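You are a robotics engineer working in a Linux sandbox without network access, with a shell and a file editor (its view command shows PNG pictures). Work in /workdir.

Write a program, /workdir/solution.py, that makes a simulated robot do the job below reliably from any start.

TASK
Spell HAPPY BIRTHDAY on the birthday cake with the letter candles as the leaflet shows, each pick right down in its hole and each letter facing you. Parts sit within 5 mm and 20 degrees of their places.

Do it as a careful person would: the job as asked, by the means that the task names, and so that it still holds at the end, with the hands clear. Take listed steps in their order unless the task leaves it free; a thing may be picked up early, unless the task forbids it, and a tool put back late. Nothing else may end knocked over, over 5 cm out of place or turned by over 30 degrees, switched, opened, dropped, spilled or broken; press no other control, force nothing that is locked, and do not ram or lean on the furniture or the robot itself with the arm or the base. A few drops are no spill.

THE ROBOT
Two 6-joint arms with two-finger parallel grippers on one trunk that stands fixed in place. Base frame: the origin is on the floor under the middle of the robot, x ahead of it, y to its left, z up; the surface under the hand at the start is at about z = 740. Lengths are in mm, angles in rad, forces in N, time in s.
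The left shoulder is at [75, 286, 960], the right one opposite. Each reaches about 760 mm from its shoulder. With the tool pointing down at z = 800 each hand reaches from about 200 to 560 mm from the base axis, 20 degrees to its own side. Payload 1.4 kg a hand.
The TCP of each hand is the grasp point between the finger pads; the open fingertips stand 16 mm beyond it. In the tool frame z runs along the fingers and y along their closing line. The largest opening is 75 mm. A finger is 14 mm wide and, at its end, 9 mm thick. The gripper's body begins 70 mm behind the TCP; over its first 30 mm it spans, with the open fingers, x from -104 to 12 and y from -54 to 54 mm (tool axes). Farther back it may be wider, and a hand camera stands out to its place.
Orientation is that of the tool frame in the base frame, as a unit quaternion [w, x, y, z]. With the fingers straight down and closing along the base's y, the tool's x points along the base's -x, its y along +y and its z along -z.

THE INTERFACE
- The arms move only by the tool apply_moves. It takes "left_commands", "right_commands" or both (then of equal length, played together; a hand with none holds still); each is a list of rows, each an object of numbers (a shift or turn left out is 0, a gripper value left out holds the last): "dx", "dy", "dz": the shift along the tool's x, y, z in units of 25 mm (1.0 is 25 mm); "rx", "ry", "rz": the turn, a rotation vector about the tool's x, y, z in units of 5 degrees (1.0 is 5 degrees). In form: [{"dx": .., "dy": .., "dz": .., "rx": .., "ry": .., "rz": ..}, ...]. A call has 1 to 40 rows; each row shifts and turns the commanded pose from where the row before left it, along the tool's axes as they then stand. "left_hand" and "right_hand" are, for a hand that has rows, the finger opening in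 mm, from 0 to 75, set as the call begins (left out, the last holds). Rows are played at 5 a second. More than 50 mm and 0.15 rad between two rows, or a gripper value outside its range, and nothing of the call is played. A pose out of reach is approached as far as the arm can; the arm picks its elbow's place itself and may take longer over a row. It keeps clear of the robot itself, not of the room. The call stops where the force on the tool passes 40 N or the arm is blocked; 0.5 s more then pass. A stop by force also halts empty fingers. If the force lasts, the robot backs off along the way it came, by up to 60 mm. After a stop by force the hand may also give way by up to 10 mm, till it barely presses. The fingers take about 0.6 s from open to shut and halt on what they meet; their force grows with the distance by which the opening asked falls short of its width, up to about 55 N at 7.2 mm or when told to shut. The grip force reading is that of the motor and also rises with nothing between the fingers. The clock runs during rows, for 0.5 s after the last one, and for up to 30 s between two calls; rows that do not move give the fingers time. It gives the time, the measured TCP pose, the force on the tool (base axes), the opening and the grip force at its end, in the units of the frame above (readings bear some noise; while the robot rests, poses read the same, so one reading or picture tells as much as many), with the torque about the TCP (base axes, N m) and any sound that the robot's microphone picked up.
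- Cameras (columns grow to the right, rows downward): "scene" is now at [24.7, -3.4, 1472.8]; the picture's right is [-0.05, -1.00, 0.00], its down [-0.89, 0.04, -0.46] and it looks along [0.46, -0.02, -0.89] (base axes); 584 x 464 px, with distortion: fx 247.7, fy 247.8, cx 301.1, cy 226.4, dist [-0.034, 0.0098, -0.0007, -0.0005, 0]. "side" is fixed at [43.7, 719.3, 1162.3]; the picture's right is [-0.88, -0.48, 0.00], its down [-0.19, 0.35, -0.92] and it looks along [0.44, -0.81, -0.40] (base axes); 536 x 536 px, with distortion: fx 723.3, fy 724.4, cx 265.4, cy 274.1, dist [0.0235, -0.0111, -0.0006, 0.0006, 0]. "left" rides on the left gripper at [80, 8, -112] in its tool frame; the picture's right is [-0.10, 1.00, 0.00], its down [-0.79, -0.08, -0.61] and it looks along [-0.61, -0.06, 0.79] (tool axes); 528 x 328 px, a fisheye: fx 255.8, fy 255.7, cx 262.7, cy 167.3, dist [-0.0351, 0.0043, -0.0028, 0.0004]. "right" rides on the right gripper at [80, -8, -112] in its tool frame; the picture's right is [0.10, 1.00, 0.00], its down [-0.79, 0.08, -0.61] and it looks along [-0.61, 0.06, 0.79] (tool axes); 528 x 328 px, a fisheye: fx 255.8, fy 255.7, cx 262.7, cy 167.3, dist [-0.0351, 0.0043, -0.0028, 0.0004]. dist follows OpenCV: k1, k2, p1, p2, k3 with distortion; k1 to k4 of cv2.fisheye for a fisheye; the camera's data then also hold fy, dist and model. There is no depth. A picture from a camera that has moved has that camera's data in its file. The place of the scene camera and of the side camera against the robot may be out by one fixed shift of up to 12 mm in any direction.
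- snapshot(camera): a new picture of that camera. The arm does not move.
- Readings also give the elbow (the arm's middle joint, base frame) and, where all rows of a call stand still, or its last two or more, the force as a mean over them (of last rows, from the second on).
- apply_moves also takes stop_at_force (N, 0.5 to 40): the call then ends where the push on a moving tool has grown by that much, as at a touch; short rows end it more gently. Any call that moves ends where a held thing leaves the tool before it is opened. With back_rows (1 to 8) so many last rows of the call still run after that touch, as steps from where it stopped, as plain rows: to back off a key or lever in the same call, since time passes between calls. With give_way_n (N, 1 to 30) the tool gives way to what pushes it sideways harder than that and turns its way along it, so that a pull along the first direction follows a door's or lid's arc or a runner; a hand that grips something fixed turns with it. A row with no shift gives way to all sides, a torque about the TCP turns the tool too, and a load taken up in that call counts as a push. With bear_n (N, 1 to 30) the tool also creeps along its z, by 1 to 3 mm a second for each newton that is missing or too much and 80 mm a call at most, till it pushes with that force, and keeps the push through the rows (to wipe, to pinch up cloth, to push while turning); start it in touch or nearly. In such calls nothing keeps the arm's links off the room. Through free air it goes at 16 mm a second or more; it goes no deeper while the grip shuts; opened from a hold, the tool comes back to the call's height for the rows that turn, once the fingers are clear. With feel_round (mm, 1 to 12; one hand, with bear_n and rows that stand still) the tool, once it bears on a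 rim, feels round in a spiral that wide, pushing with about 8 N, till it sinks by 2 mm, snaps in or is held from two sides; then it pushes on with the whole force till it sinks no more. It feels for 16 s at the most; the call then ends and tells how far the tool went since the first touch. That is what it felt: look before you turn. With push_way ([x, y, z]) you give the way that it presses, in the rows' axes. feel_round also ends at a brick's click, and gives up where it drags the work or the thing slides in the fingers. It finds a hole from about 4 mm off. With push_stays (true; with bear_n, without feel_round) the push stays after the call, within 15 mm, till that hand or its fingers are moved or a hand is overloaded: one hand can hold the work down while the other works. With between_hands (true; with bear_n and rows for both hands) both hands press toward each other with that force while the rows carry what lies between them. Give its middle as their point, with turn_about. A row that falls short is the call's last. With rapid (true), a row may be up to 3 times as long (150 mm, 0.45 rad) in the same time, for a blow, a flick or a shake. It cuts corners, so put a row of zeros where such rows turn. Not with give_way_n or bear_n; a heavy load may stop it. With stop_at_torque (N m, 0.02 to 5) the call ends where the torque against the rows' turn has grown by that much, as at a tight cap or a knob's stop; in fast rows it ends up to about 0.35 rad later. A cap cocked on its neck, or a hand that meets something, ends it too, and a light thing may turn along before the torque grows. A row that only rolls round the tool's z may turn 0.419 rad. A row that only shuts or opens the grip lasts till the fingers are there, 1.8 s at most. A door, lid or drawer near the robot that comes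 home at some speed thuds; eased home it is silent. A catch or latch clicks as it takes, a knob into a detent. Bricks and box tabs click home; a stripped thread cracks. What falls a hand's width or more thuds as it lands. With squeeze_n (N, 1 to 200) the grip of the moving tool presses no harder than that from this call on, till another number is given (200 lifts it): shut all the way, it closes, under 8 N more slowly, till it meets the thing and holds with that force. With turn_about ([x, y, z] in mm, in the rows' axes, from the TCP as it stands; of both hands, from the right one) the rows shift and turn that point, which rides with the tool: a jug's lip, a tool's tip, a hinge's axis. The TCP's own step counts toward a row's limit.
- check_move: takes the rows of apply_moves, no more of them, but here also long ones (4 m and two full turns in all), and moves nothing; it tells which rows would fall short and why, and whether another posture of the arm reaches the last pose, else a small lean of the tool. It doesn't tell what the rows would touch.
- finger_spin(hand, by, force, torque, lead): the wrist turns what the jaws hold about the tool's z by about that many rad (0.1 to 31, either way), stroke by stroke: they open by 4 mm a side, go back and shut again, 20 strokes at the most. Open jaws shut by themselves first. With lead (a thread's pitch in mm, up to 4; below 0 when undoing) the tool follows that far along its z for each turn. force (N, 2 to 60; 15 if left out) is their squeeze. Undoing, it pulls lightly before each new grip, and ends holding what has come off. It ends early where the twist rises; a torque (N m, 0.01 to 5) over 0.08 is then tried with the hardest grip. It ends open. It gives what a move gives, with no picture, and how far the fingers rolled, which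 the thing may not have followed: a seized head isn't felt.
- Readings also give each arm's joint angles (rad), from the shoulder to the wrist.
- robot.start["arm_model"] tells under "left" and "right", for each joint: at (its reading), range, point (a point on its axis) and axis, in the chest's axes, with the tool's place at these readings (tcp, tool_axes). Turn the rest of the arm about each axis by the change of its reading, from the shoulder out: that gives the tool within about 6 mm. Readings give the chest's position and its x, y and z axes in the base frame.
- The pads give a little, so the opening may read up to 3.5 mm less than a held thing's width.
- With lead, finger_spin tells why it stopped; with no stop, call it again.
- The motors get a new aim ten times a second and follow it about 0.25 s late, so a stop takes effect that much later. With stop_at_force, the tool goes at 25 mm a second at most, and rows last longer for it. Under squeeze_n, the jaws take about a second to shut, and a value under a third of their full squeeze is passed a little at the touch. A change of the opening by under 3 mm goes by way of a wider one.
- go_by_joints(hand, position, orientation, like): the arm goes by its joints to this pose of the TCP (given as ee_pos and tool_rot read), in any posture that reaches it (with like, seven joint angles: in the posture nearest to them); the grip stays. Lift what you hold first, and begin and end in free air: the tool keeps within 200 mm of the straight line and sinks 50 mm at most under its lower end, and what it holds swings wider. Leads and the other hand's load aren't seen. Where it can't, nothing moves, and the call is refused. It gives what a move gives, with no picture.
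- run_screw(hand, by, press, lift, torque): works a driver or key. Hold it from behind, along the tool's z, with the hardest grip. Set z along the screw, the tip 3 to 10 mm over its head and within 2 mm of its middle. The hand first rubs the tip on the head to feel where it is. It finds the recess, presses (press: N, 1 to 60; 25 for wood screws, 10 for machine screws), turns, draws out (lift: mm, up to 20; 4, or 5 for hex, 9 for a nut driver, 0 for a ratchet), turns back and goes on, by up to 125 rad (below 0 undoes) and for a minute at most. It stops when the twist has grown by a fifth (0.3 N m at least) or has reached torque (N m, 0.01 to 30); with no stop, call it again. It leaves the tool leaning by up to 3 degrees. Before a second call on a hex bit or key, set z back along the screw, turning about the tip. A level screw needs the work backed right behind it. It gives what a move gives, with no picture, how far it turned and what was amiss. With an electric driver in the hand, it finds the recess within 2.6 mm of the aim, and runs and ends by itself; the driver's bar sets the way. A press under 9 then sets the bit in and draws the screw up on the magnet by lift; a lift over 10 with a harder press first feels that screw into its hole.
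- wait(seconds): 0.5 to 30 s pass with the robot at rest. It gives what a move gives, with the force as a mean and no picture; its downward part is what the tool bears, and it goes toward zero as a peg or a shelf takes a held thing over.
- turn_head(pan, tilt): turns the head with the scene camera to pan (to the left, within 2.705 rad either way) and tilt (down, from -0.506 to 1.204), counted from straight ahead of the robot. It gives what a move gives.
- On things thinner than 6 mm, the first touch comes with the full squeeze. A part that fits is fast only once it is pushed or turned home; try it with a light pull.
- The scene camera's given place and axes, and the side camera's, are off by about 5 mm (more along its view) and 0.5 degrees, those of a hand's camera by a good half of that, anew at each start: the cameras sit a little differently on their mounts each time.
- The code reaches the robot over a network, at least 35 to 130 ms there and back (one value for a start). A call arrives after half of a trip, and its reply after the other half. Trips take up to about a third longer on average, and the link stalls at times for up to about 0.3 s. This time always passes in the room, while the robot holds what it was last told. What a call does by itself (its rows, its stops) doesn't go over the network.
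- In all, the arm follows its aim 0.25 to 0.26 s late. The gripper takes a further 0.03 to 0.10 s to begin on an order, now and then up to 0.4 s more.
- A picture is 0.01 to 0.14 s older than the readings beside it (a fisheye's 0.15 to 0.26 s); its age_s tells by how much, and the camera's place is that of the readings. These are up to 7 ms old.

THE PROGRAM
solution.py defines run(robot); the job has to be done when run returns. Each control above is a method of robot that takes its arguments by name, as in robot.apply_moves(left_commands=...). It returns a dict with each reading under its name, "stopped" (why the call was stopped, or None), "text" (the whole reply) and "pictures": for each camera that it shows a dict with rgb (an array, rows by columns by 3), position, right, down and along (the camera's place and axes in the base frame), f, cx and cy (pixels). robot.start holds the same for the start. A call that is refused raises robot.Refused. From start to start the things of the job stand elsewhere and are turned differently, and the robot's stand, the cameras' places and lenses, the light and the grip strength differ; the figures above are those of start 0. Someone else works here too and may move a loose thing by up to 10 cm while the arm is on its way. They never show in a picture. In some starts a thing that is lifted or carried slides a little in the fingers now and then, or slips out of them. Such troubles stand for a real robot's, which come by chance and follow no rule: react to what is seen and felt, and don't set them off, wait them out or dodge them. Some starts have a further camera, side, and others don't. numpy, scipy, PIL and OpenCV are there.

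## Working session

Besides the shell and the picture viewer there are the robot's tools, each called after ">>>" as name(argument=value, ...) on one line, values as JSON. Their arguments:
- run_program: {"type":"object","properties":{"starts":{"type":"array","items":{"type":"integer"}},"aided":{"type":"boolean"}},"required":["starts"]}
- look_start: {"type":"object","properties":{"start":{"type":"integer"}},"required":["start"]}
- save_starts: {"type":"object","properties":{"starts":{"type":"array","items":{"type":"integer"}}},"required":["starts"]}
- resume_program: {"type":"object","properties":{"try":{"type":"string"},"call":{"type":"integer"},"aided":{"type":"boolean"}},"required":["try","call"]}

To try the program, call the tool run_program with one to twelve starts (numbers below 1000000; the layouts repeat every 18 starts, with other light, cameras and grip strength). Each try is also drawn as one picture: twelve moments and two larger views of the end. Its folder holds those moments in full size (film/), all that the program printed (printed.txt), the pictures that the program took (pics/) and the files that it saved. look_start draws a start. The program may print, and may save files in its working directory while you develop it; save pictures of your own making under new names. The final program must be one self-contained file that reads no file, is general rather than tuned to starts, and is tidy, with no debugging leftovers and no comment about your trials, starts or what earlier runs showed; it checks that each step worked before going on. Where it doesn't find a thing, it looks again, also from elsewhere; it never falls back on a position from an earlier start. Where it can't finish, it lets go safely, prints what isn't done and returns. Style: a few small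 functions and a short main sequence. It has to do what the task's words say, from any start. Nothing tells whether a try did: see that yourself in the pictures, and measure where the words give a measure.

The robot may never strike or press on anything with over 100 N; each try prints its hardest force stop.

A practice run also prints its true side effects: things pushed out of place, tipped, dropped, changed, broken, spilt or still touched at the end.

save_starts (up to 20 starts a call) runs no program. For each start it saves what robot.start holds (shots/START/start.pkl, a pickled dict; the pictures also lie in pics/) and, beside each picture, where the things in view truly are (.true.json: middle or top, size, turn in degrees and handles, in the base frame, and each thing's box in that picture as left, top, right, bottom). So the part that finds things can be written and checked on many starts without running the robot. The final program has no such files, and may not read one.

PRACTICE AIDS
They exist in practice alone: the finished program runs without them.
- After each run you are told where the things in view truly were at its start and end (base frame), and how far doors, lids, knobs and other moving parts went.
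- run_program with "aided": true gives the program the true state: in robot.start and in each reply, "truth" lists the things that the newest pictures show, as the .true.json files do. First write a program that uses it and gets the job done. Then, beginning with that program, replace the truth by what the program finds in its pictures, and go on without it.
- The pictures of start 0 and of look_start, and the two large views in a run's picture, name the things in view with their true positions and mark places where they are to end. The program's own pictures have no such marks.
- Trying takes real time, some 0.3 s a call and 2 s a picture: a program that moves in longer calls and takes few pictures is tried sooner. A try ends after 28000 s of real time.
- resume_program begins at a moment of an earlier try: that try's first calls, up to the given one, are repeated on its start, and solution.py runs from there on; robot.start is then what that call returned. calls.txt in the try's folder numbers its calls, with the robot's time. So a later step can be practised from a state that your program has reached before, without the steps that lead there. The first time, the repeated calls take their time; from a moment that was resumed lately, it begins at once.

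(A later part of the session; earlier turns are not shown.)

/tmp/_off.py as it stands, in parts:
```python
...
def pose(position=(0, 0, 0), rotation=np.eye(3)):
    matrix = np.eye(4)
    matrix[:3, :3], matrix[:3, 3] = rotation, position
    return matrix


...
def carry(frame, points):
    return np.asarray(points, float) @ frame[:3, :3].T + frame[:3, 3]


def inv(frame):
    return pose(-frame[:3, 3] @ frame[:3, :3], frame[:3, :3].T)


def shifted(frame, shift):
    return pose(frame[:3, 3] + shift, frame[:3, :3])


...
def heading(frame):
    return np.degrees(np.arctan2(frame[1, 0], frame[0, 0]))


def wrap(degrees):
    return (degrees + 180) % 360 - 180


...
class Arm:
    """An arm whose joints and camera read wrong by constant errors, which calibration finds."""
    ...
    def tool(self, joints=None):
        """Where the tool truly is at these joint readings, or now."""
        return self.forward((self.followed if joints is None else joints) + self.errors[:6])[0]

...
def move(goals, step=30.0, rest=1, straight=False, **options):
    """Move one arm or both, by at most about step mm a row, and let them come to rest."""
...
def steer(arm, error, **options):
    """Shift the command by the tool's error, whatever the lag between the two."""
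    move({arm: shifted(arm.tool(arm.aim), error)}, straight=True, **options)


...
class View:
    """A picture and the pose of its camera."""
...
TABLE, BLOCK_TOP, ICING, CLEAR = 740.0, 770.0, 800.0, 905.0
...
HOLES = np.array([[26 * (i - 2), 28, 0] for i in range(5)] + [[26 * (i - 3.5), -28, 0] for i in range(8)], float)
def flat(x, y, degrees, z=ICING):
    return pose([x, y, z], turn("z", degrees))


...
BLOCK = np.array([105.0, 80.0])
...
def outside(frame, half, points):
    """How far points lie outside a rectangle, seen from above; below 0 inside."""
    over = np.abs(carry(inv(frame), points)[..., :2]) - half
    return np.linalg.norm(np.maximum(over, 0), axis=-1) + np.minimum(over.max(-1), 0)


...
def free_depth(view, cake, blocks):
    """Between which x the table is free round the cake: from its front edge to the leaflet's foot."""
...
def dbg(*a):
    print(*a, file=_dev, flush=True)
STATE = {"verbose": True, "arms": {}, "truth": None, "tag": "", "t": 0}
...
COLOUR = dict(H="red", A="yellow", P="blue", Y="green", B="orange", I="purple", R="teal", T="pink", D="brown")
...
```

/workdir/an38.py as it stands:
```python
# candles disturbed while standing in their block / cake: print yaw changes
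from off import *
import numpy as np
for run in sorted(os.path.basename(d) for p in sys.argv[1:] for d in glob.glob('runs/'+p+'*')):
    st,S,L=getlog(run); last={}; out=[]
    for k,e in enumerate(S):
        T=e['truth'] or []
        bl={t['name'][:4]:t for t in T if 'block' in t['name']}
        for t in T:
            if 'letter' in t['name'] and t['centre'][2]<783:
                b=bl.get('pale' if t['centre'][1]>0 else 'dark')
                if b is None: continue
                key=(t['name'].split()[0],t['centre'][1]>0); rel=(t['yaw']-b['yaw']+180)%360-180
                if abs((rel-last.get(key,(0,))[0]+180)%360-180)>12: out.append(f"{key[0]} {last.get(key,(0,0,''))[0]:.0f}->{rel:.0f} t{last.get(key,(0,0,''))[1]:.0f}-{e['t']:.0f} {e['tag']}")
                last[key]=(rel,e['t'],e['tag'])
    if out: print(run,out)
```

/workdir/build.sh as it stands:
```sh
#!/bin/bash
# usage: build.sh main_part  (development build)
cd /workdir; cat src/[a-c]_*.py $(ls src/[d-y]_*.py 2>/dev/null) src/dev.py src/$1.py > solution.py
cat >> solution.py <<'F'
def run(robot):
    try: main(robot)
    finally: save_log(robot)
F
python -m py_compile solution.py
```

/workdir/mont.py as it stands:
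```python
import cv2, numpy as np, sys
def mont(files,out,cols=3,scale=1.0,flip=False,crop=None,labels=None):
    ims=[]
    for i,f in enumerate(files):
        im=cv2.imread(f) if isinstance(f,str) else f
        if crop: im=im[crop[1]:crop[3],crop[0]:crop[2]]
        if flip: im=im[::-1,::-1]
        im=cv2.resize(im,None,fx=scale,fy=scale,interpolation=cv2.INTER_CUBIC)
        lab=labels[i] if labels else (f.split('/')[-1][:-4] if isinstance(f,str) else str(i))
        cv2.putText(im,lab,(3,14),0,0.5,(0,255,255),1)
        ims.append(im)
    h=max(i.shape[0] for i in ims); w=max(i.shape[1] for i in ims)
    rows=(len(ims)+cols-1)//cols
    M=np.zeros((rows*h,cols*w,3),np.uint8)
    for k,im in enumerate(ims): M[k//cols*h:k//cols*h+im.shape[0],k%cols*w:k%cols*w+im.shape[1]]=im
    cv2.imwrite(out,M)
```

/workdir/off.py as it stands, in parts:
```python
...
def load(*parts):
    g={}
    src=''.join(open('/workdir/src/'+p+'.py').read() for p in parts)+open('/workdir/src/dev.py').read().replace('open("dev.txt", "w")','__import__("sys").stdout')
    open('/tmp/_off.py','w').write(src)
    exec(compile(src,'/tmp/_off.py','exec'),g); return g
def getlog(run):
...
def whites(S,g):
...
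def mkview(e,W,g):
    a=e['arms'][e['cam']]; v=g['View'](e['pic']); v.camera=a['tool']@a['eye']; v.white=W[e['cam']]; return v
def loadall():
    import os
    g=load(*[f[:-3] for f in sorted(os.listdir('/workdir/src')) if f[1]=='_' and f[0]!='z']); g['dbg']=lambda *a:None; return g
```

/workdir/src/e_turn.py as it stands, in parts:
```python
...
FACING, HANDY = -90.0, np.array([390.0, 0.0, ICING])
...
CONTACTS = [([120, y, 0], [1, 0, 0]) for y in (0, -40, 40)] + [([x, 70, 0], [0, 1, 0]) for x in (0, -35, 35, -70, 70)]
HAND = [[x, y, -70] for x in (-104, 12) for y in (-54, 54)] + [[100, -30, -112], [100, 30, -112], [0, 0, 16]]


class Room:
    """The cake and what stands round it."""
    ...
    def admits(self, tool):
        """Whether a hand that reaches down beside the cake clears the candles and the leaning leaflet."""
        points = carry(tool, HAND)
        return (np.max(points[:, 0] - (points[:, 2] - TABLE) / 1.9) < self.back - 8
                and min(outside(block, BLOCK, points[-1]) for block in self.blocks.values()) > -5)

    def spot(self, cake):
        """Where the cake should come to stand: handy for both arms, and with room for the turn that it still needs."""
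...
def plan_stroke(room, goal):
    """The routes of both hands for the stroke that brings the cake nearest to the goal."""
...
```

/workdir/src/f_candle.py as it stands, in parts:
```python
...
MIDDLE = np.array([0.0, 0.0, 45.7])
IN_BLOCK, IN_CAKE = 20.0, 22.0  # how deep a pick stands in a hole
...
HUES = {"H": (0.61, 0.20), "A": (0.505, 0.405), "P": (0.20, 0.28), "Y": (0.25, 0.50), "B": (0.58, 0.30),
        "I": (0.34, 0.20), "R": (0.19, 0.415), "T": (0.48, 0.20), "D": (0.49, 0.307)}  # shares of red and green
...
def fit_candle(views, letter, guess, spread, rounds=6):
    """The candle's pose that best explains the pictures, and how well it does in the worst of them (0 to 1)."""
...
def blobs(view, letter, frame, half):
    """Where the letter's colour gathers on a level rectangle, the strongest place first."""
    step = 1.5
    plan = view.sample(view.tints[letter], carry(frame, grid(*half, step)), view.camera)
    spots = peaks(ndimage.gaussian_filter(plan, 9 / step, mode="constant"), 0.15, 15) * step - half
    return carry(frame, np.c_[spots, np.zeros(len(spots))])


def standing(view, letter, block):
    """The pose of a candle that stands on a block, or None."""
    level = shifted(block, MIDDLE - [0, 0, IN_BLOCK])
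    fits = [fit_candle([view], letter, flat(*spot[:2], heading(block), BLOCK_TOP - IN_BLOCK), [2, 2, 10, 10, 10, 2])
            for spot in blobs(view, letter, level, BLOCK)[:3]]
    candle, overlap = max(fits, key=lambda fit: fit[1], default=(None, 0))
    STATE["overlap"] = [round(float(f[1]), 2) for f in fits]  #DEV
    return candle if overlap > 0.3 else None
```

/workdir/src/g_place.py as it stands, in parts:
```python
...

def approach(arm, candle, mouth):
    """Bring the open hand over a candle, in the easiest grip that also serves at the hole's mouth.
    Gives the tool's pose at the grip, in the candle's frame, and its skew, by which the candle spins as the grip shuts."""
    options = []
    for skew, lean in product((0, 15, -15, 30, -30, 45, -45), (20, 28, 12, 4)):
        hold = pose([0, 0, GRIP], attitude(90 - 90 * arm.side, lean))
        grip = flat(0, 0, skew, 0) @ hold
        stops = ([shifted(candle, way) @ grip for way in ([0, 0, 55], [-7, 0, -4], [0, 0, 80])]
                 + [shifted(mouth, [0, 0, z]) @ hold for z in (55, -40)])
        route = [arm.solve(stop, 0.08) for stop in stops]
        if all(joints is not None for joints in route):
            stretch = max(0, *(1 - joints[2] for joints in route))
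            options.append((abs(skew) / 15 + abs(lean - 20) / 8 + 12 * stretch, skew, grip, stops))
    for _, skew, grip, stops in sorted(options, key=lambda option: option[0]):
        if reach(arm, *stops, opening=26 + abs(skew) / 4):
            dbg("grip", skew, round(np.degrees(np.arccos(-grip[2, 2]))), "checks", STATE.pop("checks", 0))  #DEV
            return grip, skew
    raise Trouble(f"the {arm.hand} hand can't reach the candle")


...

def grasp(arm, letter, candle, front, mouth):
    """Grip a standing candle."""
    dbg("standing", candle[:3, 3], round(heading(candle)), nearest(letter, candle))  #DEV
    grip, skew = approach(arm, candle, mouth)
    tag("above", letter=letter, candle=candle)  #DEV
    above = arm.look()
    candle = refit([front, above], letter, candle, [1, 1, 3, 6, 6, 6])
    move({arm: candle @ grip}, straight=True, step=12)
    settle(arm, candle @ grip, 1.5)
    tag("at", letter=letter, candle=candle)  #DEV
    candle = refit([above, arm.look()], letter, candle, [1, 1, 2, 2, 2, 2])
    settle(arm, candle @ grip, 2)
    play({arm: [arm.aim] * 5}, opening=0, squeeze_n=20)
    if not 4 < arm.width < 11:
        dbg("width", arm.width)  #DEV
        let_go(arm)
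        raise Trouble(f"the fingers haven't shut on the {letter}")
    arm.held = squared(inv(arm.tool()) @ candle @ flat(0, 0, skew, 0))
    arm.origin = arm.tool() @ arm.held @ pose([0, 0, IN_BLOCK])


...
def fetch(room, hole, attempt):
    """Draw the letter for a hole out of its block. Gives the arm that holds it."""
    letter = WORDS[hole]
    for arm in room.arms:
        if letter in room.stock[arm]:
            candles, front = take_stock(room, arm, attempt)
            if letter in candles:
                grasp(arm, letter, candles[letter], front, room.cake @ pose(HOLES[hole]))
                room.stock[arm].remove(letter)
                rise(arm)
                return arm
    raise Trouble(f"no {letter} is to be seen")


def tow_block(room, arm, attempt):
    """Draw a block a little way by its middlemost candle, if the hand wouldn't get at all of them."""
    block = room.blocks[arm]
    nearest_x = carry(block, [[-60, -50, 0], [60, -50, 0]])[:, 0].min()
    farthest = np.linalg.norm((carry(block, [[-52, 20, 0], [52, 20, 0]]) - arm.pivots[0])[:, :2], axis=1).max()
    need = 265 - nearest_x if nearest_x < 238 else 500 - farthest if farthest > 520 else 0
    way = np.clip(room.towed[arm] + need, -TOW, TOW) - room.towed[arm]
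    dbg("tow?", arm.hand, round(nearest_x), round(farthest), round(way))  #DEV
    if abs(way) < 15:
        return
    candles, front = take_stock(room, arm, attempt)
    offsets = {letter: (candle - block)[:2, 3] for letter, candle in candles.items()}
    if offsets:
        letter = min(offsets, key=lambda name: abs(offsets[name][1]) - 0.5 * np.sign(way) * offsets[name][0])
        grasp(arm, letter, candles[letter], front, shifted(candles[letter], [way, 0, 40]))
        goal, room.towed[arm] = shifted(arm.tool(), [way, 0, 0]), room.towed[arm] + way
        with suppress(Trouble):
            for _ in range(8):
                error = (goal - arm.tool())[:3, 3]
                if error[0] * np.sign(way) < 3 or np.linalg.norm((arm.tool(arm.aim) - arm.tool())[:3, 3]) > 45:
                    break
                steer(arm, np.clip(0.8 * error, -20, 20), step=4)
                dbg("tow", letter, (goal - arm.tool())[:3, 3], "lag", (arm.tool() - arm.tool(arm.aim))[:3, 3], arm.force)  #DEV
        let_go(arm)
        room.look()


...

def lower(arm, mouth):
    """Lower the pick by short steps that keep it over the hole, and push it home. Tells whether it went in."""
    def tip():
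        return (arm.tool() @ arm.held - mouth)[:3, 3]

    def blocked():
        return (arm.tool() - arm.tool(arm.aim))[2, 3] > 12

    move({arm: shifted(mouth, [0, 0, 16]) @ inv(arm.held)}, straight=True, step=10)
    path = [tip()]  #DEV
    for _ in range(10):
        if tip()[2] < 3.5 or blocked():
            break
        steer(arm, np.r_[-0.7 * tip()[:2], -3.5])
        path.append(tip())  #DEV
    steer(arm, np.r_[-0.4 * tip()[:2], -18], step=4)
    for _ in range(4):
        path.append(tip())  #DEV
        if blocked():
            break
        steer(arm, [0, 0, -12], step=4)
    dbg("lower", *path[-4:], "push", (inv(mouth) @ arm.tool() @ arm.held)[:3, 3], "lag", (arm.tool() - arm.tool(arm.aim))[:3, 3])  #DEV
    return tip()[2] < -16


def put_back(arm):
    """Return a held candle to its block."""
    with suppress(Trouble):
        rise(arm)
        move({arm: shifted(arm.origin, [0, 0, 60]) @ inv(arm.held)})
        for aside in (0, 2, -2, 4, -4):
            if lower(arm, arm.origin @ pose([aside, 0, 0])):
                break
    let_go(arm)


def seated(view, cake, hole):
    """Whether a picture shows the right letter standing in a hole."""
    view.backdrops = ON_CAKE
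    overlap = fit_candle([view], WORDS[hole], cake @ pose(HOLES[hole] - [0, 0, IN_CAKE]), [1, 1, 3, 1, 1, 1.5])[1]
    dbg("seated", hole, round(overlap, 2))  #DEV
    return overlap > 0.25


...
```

```bash
cd /workdir && python - <<'E'
p='src/e_turn.py'; s=open(p).read()
s=s.replace('''HAND = [[x, y, -70] for x in (-104, 12) for y in (-54, 54)] + [[100, -30, -112], [100, 30, -112], [0, 0, 16]]''',
'''HAND = [[x, y, -70] for x in (-104, 12) for y in (-54, 54)] + [[100, -30, -112], [100, 30, -112], [0, 0, 16]]
SLOTS = {side: [[x, 20, 39] for x in (-52, 0, 52)] + [[x, -50, 39] for x in front]
         for side, front in ((1, (-52, 0, 52)), (-1, (-78, -26, 26, 78)))}  # the letters' tops over each block''')
s=s.replace('''        points = carry(tool, HAND)
        return (np.max(points[:, 0] - (points[:, 2] - TABLE) / 1.9) < self.back - 8
                and min(outside(block, BLOCK, points[-1]) for block in self.blocks.values()) > -5)''',
'''        points = carry(tool, HAND)
        letters = carry(inv(tool), np.concatenate([carry(block, SLOTS[arm.side]) for arm, block in self.blocks.items()]))
        return (np.max(points[:, 0] - (points[:, 2] - TABLE) / 1.9) < self.back - 8
                and np.linalg.norm(letters[letters[:, 2] < 30, :2], axis=1).min(initial=np.inf) > CLEARANCE
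                and min(outside(block, BLOCK, points[-1]) for block in self.blocks.values()) > -5)''')
s=s.replace("HAND = [[x","CLEARANCE = 36\nHAND = [[x",1)
open(p,'w').write(s)
E
cat > an39.py <<'E'
from off import *
import numpy as np, json
g=loadall(); globals().update({k:v for k,v in g.items() if k[0]!='_'})
g['passes']=lambda r:True
class R: pass
def mk(s,tow=0):
    r=R(); r.start=pickle.load(open(f'shots/{s}/start.pkl','rb'))
    arms=[Arm(r,h) for h in('left','right')]
    T=json.load(open(glob.glob(f'shots/{s}/pics/*scene*.true.json')[0])); T=T if isinstance(T,list) else T.get('things',T)
    def fr(n,z):
        t=[t for t in T if n in t['name']][0]; return flat(*t.get('centre',t.get('middle'))[:2],t.get('yaw',t.get('turn')),z)
    room=Room.__new__(Room); room.arms=arms; room.cake=fr('birthday',ICING); room.blocks={arms[0]:fr('pale c',BLOCK_TOP),arms[1]:fr('dark c',BLOCK_TOP)}
    view=View(r.start['pictures']['scene']); room.front,room.back=free_depth(view,room.cake,room.blocks.values())
    if s in FB: room.front,room.back=FB[s]
    if s in TW: room.blocks[arms[TW[s][0]]][0,3]+=TW[s][1]
    return room
FB={}; TW={6:(0,41),17:(0,36),5:(1,-30),10:(1,-35),11:(1,-35)}
for run in sorted(glob.glob('runs/01[1-9]*/dev.txt')):
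    for l in open(run):
        if l.startswith('cake ['): FB[int(run.split('start')[1].split('/')[0])%18]=tuple(map(int,l.split('room ')[1].split()[:2])); break
last={}
g['dbg']=lambda *a: last.update(a=a)
for cl in map(float,sys.argv[2:]):
  g['CLEARANCE']=cl
  for s in eval(sys.argv[1]):
    room=mk(s); out=[]; mind=999
    for n in range(9):
        goal=room.spot(room.cake); off,askew=np.linalg.norm(goal[:2,3]-room.cake[:2,3]),abs(wrap(heading(room.cake)-FACING))
        routes=plan_stroke(room,goal) if off>30 or askew>5 else None
        if routes is None: break
        _,share,deg,contact,least,_=last['a']; out.append(f"{share}/{deg:.0f}"+('!' if least==-12 else ''))
        tops=np.concatenate([carry(b,SLOTS[a.side]) for a,b in room.blocks.items()])
        for a,r in routes.items():
            for j in np.linspace(r[1:-2],r[2:-1],5).reshape(-1,6): mind=min(mind,np.linalg.norm(carry(inv(a.tool(j)),tops)[:,:2],axis=1).min())
        room.cake=shifted(room.cake,share*(goal[:3,3]-room.cake[:3,3]))@flat(0,0,deg,0)
    print(cl,s,*out,'end',room.cake[:2,3].round(),round(askew),'off',round(off),'near',round(mind),flush=True)
E
(python an39.py 'range(18)' 0 > /tmp/a0.txt &  python an39.py 'range(18)' 38 > /tmp/a1.txt; wait; paste -d'|' /tmp/a0.txt /tmp/a1.txt | column -t -s'|')
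```

```text
Traceback (most recent call last):
  File "/workdir/an39.py", line 20, in <module>
    if l.startswith('cake ['): FB[int(run.split('start')[1].split('/')[0])%18]=tuple(map(int,l.split('room ')[1].split()[:2])); break
                                                                               ~~~~~^^^^^^^^^^^^^^^^^^^^^^^^^^^^^^^^^^^^^^^^^^
ValueError: invalid literal for int() with base 10: '184.44457226726172'
Traceback (most recent call last):
  File "/workdir/an39.py", line 20, in <module>
    if l.startswith('cake ['): FB[int(run.split('start')[1].split('/')[0])%18]=tuple(map(int,l.split('room ')[1].split()[:2])); break
                                                                               ~~~~~^^^^^^^^^^^^^^^^^^^^^^^^^^^^^^^^^^^^^^^^^^
ValueError: invalid literal for int() with base 10: '184.44457226726172'
bash: column: command not found
```

```bash
cd /workdir && grep -n "CLEARANCE\|SLOTS" src/e_turn.py && sed -i 's/tuple(map(int,l.split/tuple(map(float,l.split/' an39.py && (python an39.py 'range(18)' 0 > /tmp/a0.txt &  python an39.py 'range(18)' 38 > /tmp/a1.txt; wait; paste -d'|' /tmp/a0.txt /tmp/a1.txt)
```

```text
8:CLEARANCE = 36
10:SLOTS = {side: [[x, 20, 39] for x in (-52, 0, 52)] + [[x, -50, 39] for x in front]
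50:        letters = carry(inv(tool), np.concatenate([carry(block, SLOTS[arm.side]) for arm, block in self.blocks.items()]))
52:                and np.linalg.norm(letters[letters[:, 2] < 30, :2], axis=1).min(initial=np.inf) > CLEARANCE
0.0 0 1/-71 end [390. -10.] 0 off 10 near 85|38.0 0 1/-71 end [390. -10.] 0 off 10 near 85
0.0 1 1/-100 1/-59 end [390.   0.] 0 off 0 near 103|38.0 1 1/-100 1/-59 end [390.   0.] 0 off 0 near 103
0.0 2 1/-100 1/-69 end [390.   0.] 0 off 0 near 115|38.0 2 1/-100 1/-69 end [390.   0.] 0 off 0 near 115
0.0 3 1/-65 end [390. -20.] 0 off 10 near 78|38.0 3 1/-65 end [390. -20.] 0 off 10 near 78
0.0 4 1/-80 1/-60 1/-22 end [390. -30.] 0 off 20 near 69|38.0 4 1/-80 1/-60 1/-22 end [390. -30.] 0 off 20 near 69
0.0 5 1/60 1/37 end [420.   0.] 0 off 0 near 67|38.0 5 1/60 1/37 end [420.   0.] 0 off 0 near 67
0.0 6 0.5/40 1/66! 1/-0 end [400.  20.] 0 off 0 near 48|38.0 6 0.5/40 1/66! 1/-0 end [400.  20.] 0 off 0 near 48
0.0 7 1/-64 end [390. -80.] 0 off 20 near 90|38.0 7 1/-64 end [390. -80.] 0 off 20 near 90
0.0 8 1/-60 1/-80 1/-35 end [390.   0.] 0 off 0 near 88|38.0 8 1/-60 1/-80 1/-35 end [390.   0.] 0 off 0 near 88
0.0 9 1/47 end [390.  50.] 0 off 20 near 51|38.0 9 1/47 end [390.  50.] 0 off 20 near 51
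0.0 10 1/80 1/31 end [410.   0.] 0 off 0 near 104|38.0 10 1/80 1/31 end [410.   0.] 0 off 0 near 104
0.0 11 1/60 1/23 end [400.   0.] 0 off 0 near 84|38.0 11 1/60 1/23 end [400.   0.] 0 off 0 near 84
0.0 12 end [380.  91.] 2 off 10 near 999|38.0 12 end [380.  91.] 2 off 10 near 999
0.0 13 1/80 1/29 end [390.  10.] 0 off 10 near 96|38.0 13 1/80 1/29 end [390.  10.] 0 off 10 near 96
0.0 14 1/-80 1/-45 1/0 end [390.  50.] 0 off 0 near 51|38.0 14 1/-80 1/-45 1/0 end [390.  50.] 0 off 0 near 51
0.0 15 1/60 1/21 1/0 end [390.  10.] 0 off 0 near 77|38.0 15 1/60 1/21 1/0 end [390.  10.] 0 off 0 near 77
0.0 16 1/-7 end [310.   0.] 0 off 10 near 56|38.0 16 1/-7 end [310.   0.] 0 off 10 near 56
0.0 17 1/7 end [380. -70.] 0 off 10 near 71|38.0 17 1/7 end [380. -70.] 0 off 10 near 71
```

```bash
cd /workdir && for r in runs/01[1-9]_start{16,34,52}; do [ -f $r/dev.txt ] && grep -m3 "^cake" $r/dev.txt | cut -c1-150; done; cat > an40.py <<'E'
import sys; sys.argv=['x','[]']
exec(open('an39.py').read())
r=mk(16); print(r.front,r.back,FB.get(16))
for cl in (0,30,36,42,48):
    g['CLEARANCE']=cl
    room=mk(6); a,b=room.arms
    room.cake=flat(345.4,32.1,-156); room.blocks={a:flat(293.3,296.4,-63,BLOCK_TOP),b:flat(330.6,-239.6,-108,BLOCK_TOP)}; room.front,room.back=193,511
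    goal=room.spot(room.cake); routes=plan_stroke(room,goal)
    if routes is None: print(cl,None); continue
    tops=carry(room.blocks[b],SLOTS[-1])
    print(cl,goal[:2,3],last['a'][1:5],[round(np.linalg.norm(carry(inv(b.tool(j)),tops)[:,:2],axis=1).min()) for j in routes[b]], b.tool(routes[b][5])[:3,2].round(2))
E
python an40.py
```

```text
192.0 435.0 None
0 [350.  30.] (1, np.float64(66.0), ([120, 40, 0], [1, 0, 0]), -12) [128, 113, 106, 96, 70, 54, 57, 74, 94, 112, 90, 75, 81] [ 0.1  0.4 -0.9]
30 [350.  30.] (1, np.float64(66.0), ([120, 40, 0], [1, 0, 0]), -12) [128, 113, 106, 96, 70, 54, 57, 74, 94, 112, 90, 75, 81] [ 0.1  0.4 -0.9]
36 [350.  30.] (1, np.float64(66.0), ([120, 0, 0], [1, 0, 0]), -12) [166, 148, 143, 132, 109, 89, 76, 76, 86, 102, 64, 55, 52] [ 0.2  0.4 -0.9]
42 [350.  30.] (1, np.float64(66.0), ([120, 0, 0], [1, 0, 0]), -12) [166, 148, 143, 132, 109, 89, 76, 76, 86, 102, 64, 55, 52] [ 0.2  0.4 -0.9]
48 [350.  30.] (1, np.float64(66.0), ([0, 70, 0], [0, 1, 0]), -12) [136, 100, 109, 172, 169, 167, 170, 174, 180, 188, 196, 207, 235] [ 0.2  0.5 -0.8]
```

```bash
cd /workdir && cat > an41.py <<'E'
import sys; A=sys.argv[1:]; sys.argv=['x','[]']
exec(open('an39.py').read())
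FB[16]=(240,590)
g['CLEARANCE']=float(A[1])
for s in eval(A[0]):
  res=[]
  for seed in range(int(A[2])):
    rng=np.random.default_rng(seed); room=mk(s); room.cake=shifted(room.cake,[*rng.normal(0,4,2),0])
    for a in room.arms: room.blocks[a]=shifted(room.blocks[a],[*rng.normal(0,4,2),0])@flat(0,0,rng.normal(0,2),0)
    for n in range(10):
        goal=room.spot(room.cake); off,askew=np.linalg.norm(goal[:2,3]-room.cake[:2,3]),abs(wrap(heading(room.cake)-FACING))
        routes=plan_stroke(room,goal) if n<9 and (off>30 or askew>5) else None
        if routes is None: break
        _,share,deg,contact,least,_=last['a']
        room.cake=shifted(room.cake,rng.uniform(.7,1.05)*share*(goal[:3,3]-room.cake[:3,3])+[*rng.normal(0,5,2),0])@flat(0,0,deg*rng.uniform(.88,1.03),0)
    res.append(f"{n}:{askew:.0f}°{off:.0f}"+('FAIL' if askew>12 else ''))
  print(A[1],s,*res,flush=True)
E
(timeout 550 python an41.py '[6,9,14,16,5,4,17]' 40 6 > /tmp/a0.txt &  timeout 550 python an41.py '[6,9,14,16,5,4,17]' 48 6 > /tmp/a1.txt; wait; paste -d'|' /tmp/a0.txt /tmp/a1.txt)
```

```text
40 6 3:0°12 3:0°23 3:0°1 3:0°20 3:0°3 3:0°13|48 6 3:0°12 3:0°23 3:0°1 3:0°20 3:0°3 3:0°13
40 9 2:1°4 1:2°28 2:0°9 1:2°30 1:2°21 2:0°12|48 9 2:1°4 1:2°28 2:0°9 1:2°30 1:2°21 2:0°12
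40 14 3:0°3 3:0°14 3:0°1 3:0°14 3:0°8 3:0°11|48 14 3:0°3 3:0°14 3:0°1 3:0°14 3:0°8 3:0°11
40 16 1:1°10 1:0°6 1:1°6 1:0°17 1:0°2 1:1°18|48 16 1:1°10 1:0°6 1:1°6 1:0°17 1:0°2 1:1°18
40 5 2:4°6 2:2°2 2:1°5 2:1°5 2:3°8 2:0°12|48 5 2:4°6 2:2°2 2:1°5 2:1°5 2:3°8 2:0°12
40 4 3:1°18 2:3°23 3:1°19 3:2°12 2:4°17 3:1°16|48 4 3:1°18 2:3°23 3:1°19 3:2°12 2:4°17 3:1°16
40 17 1:1°23 1:0°15 1:1°24 1:0°4 1:0°19 1:1°21|48 17 1:1°23 1:0°15 1:1°24 1:0°4 1:0°19 1:1°21
```

```bash
cd /workdir && python - <<'E'
p='src/e_turn.py'; s=open(p).read()
s=s.replace("CLEARANCE = 36\n","").replace("> CLEARANCE","> 46")
open(p,'w').write(s)

p='src/f_candle.py'; s=open(p).read()
a=s.index('def standing')
s=s[:a]+'''def standing(view, letter, block):
    """The pose of a candle that stands on a block, perhaps spun in its hole; or None."""
    best, found = 0.3, None
    for spot, spin in product(blobs(view, letter, shifted(block, MIDDLE - [0, 0, IN_BLOCK]), BLOCK)[:3], (0, 55, -55)):
        if best < 0.6 or not spin:
            guess = flat(*spot[:2], heading(block) + spin, BLOCK_TOP - IN_BLOCK)
            candle, overlap = fit_candle([view], letter, guess, [2, 2, 10, 10, 10, 2])
            score = overlap - 0.001 * abs(wrap(heading(candle) - heading(block)))
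            if score > best:
                best, found = score, candle
    STATE["overlap"] = best  #DEV
    return found
'''
open(p,'w').write(s)

p='src/g_place.py'; s=open(p).read()
a=s.index('def lower'); b=s.index('def put_back')
s=s[:a]+'''def lower(arm, mouth):
    """Lower the pick by short steps that keep it over the hole, and push till it stops. Tells whether it went in."""
    def tip():
        return (arm.tool() @ arm.held - mouth)[:3, 3]

    move({arm: shifted(mouth, [0, 0, 16]) @ inv(arm.held)}, straight=True, step=10)
    path = [tip()]  #DEV
    for _ in range(10):
        if tip()[2] < 3.5 or (arm.tool() - arm.tool(arm.aim))[2, 3] > 20:
            break
        steer(arm, np.r_[-0.7 * tip()[:2], -3.5])
        path.append(tip())  #DEV
    for pull, drop in ((0.4, 18), (0, 10), (0, 10), (0, 10)):
        height = tip()[2]
        steer(arm, np.r_[-pull * tip()[:2], -drop], step=4)
        path.append(tip())  #DEV
        if height - tip()[2] < 0.35 * drop:
            break
    dbg("lower", *path[-4:], "lag", (arm.tool() - arm.tool(arm.aim))[:3, 3])  #DEV
    return tip()[2] < -16


'''+s[b:]
s=s.replace("return overlap > 0.25","return overlap > 0.12")
s=s.replace("def approach(arm, candle, mouth):","def approach(arm, candle, mouth, attempt):")
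s=s.replace("options.append((abs(skew) / 15 + abs(lean - 20) / 8 + 12 * stretch, skew, grip, stops))",
            "options.append((abs(skew) / 15 + abs(lean - (20, 8, 28)[attempt % 3]) / 8 + 12 * stretch, skew, grip, stops))")
s=s.replace("def grasp(arm, letter, candle, front, mouth):","def grasp(arm, letter, candle, front, mouth, attempt):")
s=s.replace("approach(arm, candle, mouth)\n","approach(arm, candle, mouth, attempt)\n")
s=s.replace("room.cake @ pose(HOLES[hole]))\n                room.stock","room.cake @ pose(HOLES[hole]), attempt)\n                room.stock")
s=s.replace("shifted(candles[letter], [way, 0, 40]))","shifted(candles[letter], [way, 0, 40]), attempt)")
open(p,'w').write(s)
E
grep -n "attempt" src/g_place.py | wc -l; cat > an42.py <<'E'
from off import *
import numpy as np
g=loadall(); globals().update({k:v for k,v in g.items() if k[0]!='_'})
for run in sys.argv[1:]:
    st,S,L=getlog(run); W=whites(S,g); out=[]; t0=time.time(); n=0
    for k,e in enumerate(S):
        if e['tag']!='survey' or e['cam']=='scene' or 'block' not in e['info']: continue
        view=mkview(e,W,g); block=e['info']['block']
        for t in e['truth']:
            if 'letter' in t['name'] and t['centre'][2]<795 and t['centre'][1]*(1 if e['cam']=='left' else -1)>0:
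                l=[l for l in HUES if COLOUR[l]+' ' in t['name']][0]; c=standing(view,l,block); n+=1
                if c is None: out.append(f"{k}{l}:none")
                elif abs(wrap(heading(c)-t['yaw']))>10 or STATE['overlap']<.55: out.append(f"{k}{l}:{wrap(heading(c)-t['yaw']):.0f}°({STATE['overlap']:.2f})")
    print(run[4:],n,round(time.time()-t0),*out,flush=True)
E
(python an42.py 019_start24 019_start46 011_start1 > /tmp/a0.txt & python an42.py 018_start42 011_start0 011_start5 > /tmp/a1.txt; wait; cat /tmp/a0.txt /tmp/a1.txt)
```

```text
20
start24 62 20 19R:-12°(0.78) 50D:7°(0.48) 68D:3°(0.44) 87D:95°(0.44) 93D:3°(0.43) 101D:6°(0.47) 109D:8°(0.54) 117D:176°(0.43)
start46 56 13 27B:13°(0.79) 33B:12°(0.80) 39B:14°(0.80) 51B:13°(0.80) 57B:12°(0.82)
start1 54 8 91T:none 98T:none 105T:none 111T:none 111A:none
start42 58 17 20R:-12°(0.78) 51D:6°(0.36) 69D:6°(0.42) 83D:5°(0.38) 89D:7°(0.39) 100D:7°(0.54) 106D:4°(0.47)
start0 49 12
start5 53 10 89T:none 96T:none 103T:none 110T:none
```

```bash
cd /workdir && ./build.sh exp9
```

```text
(no output)
```

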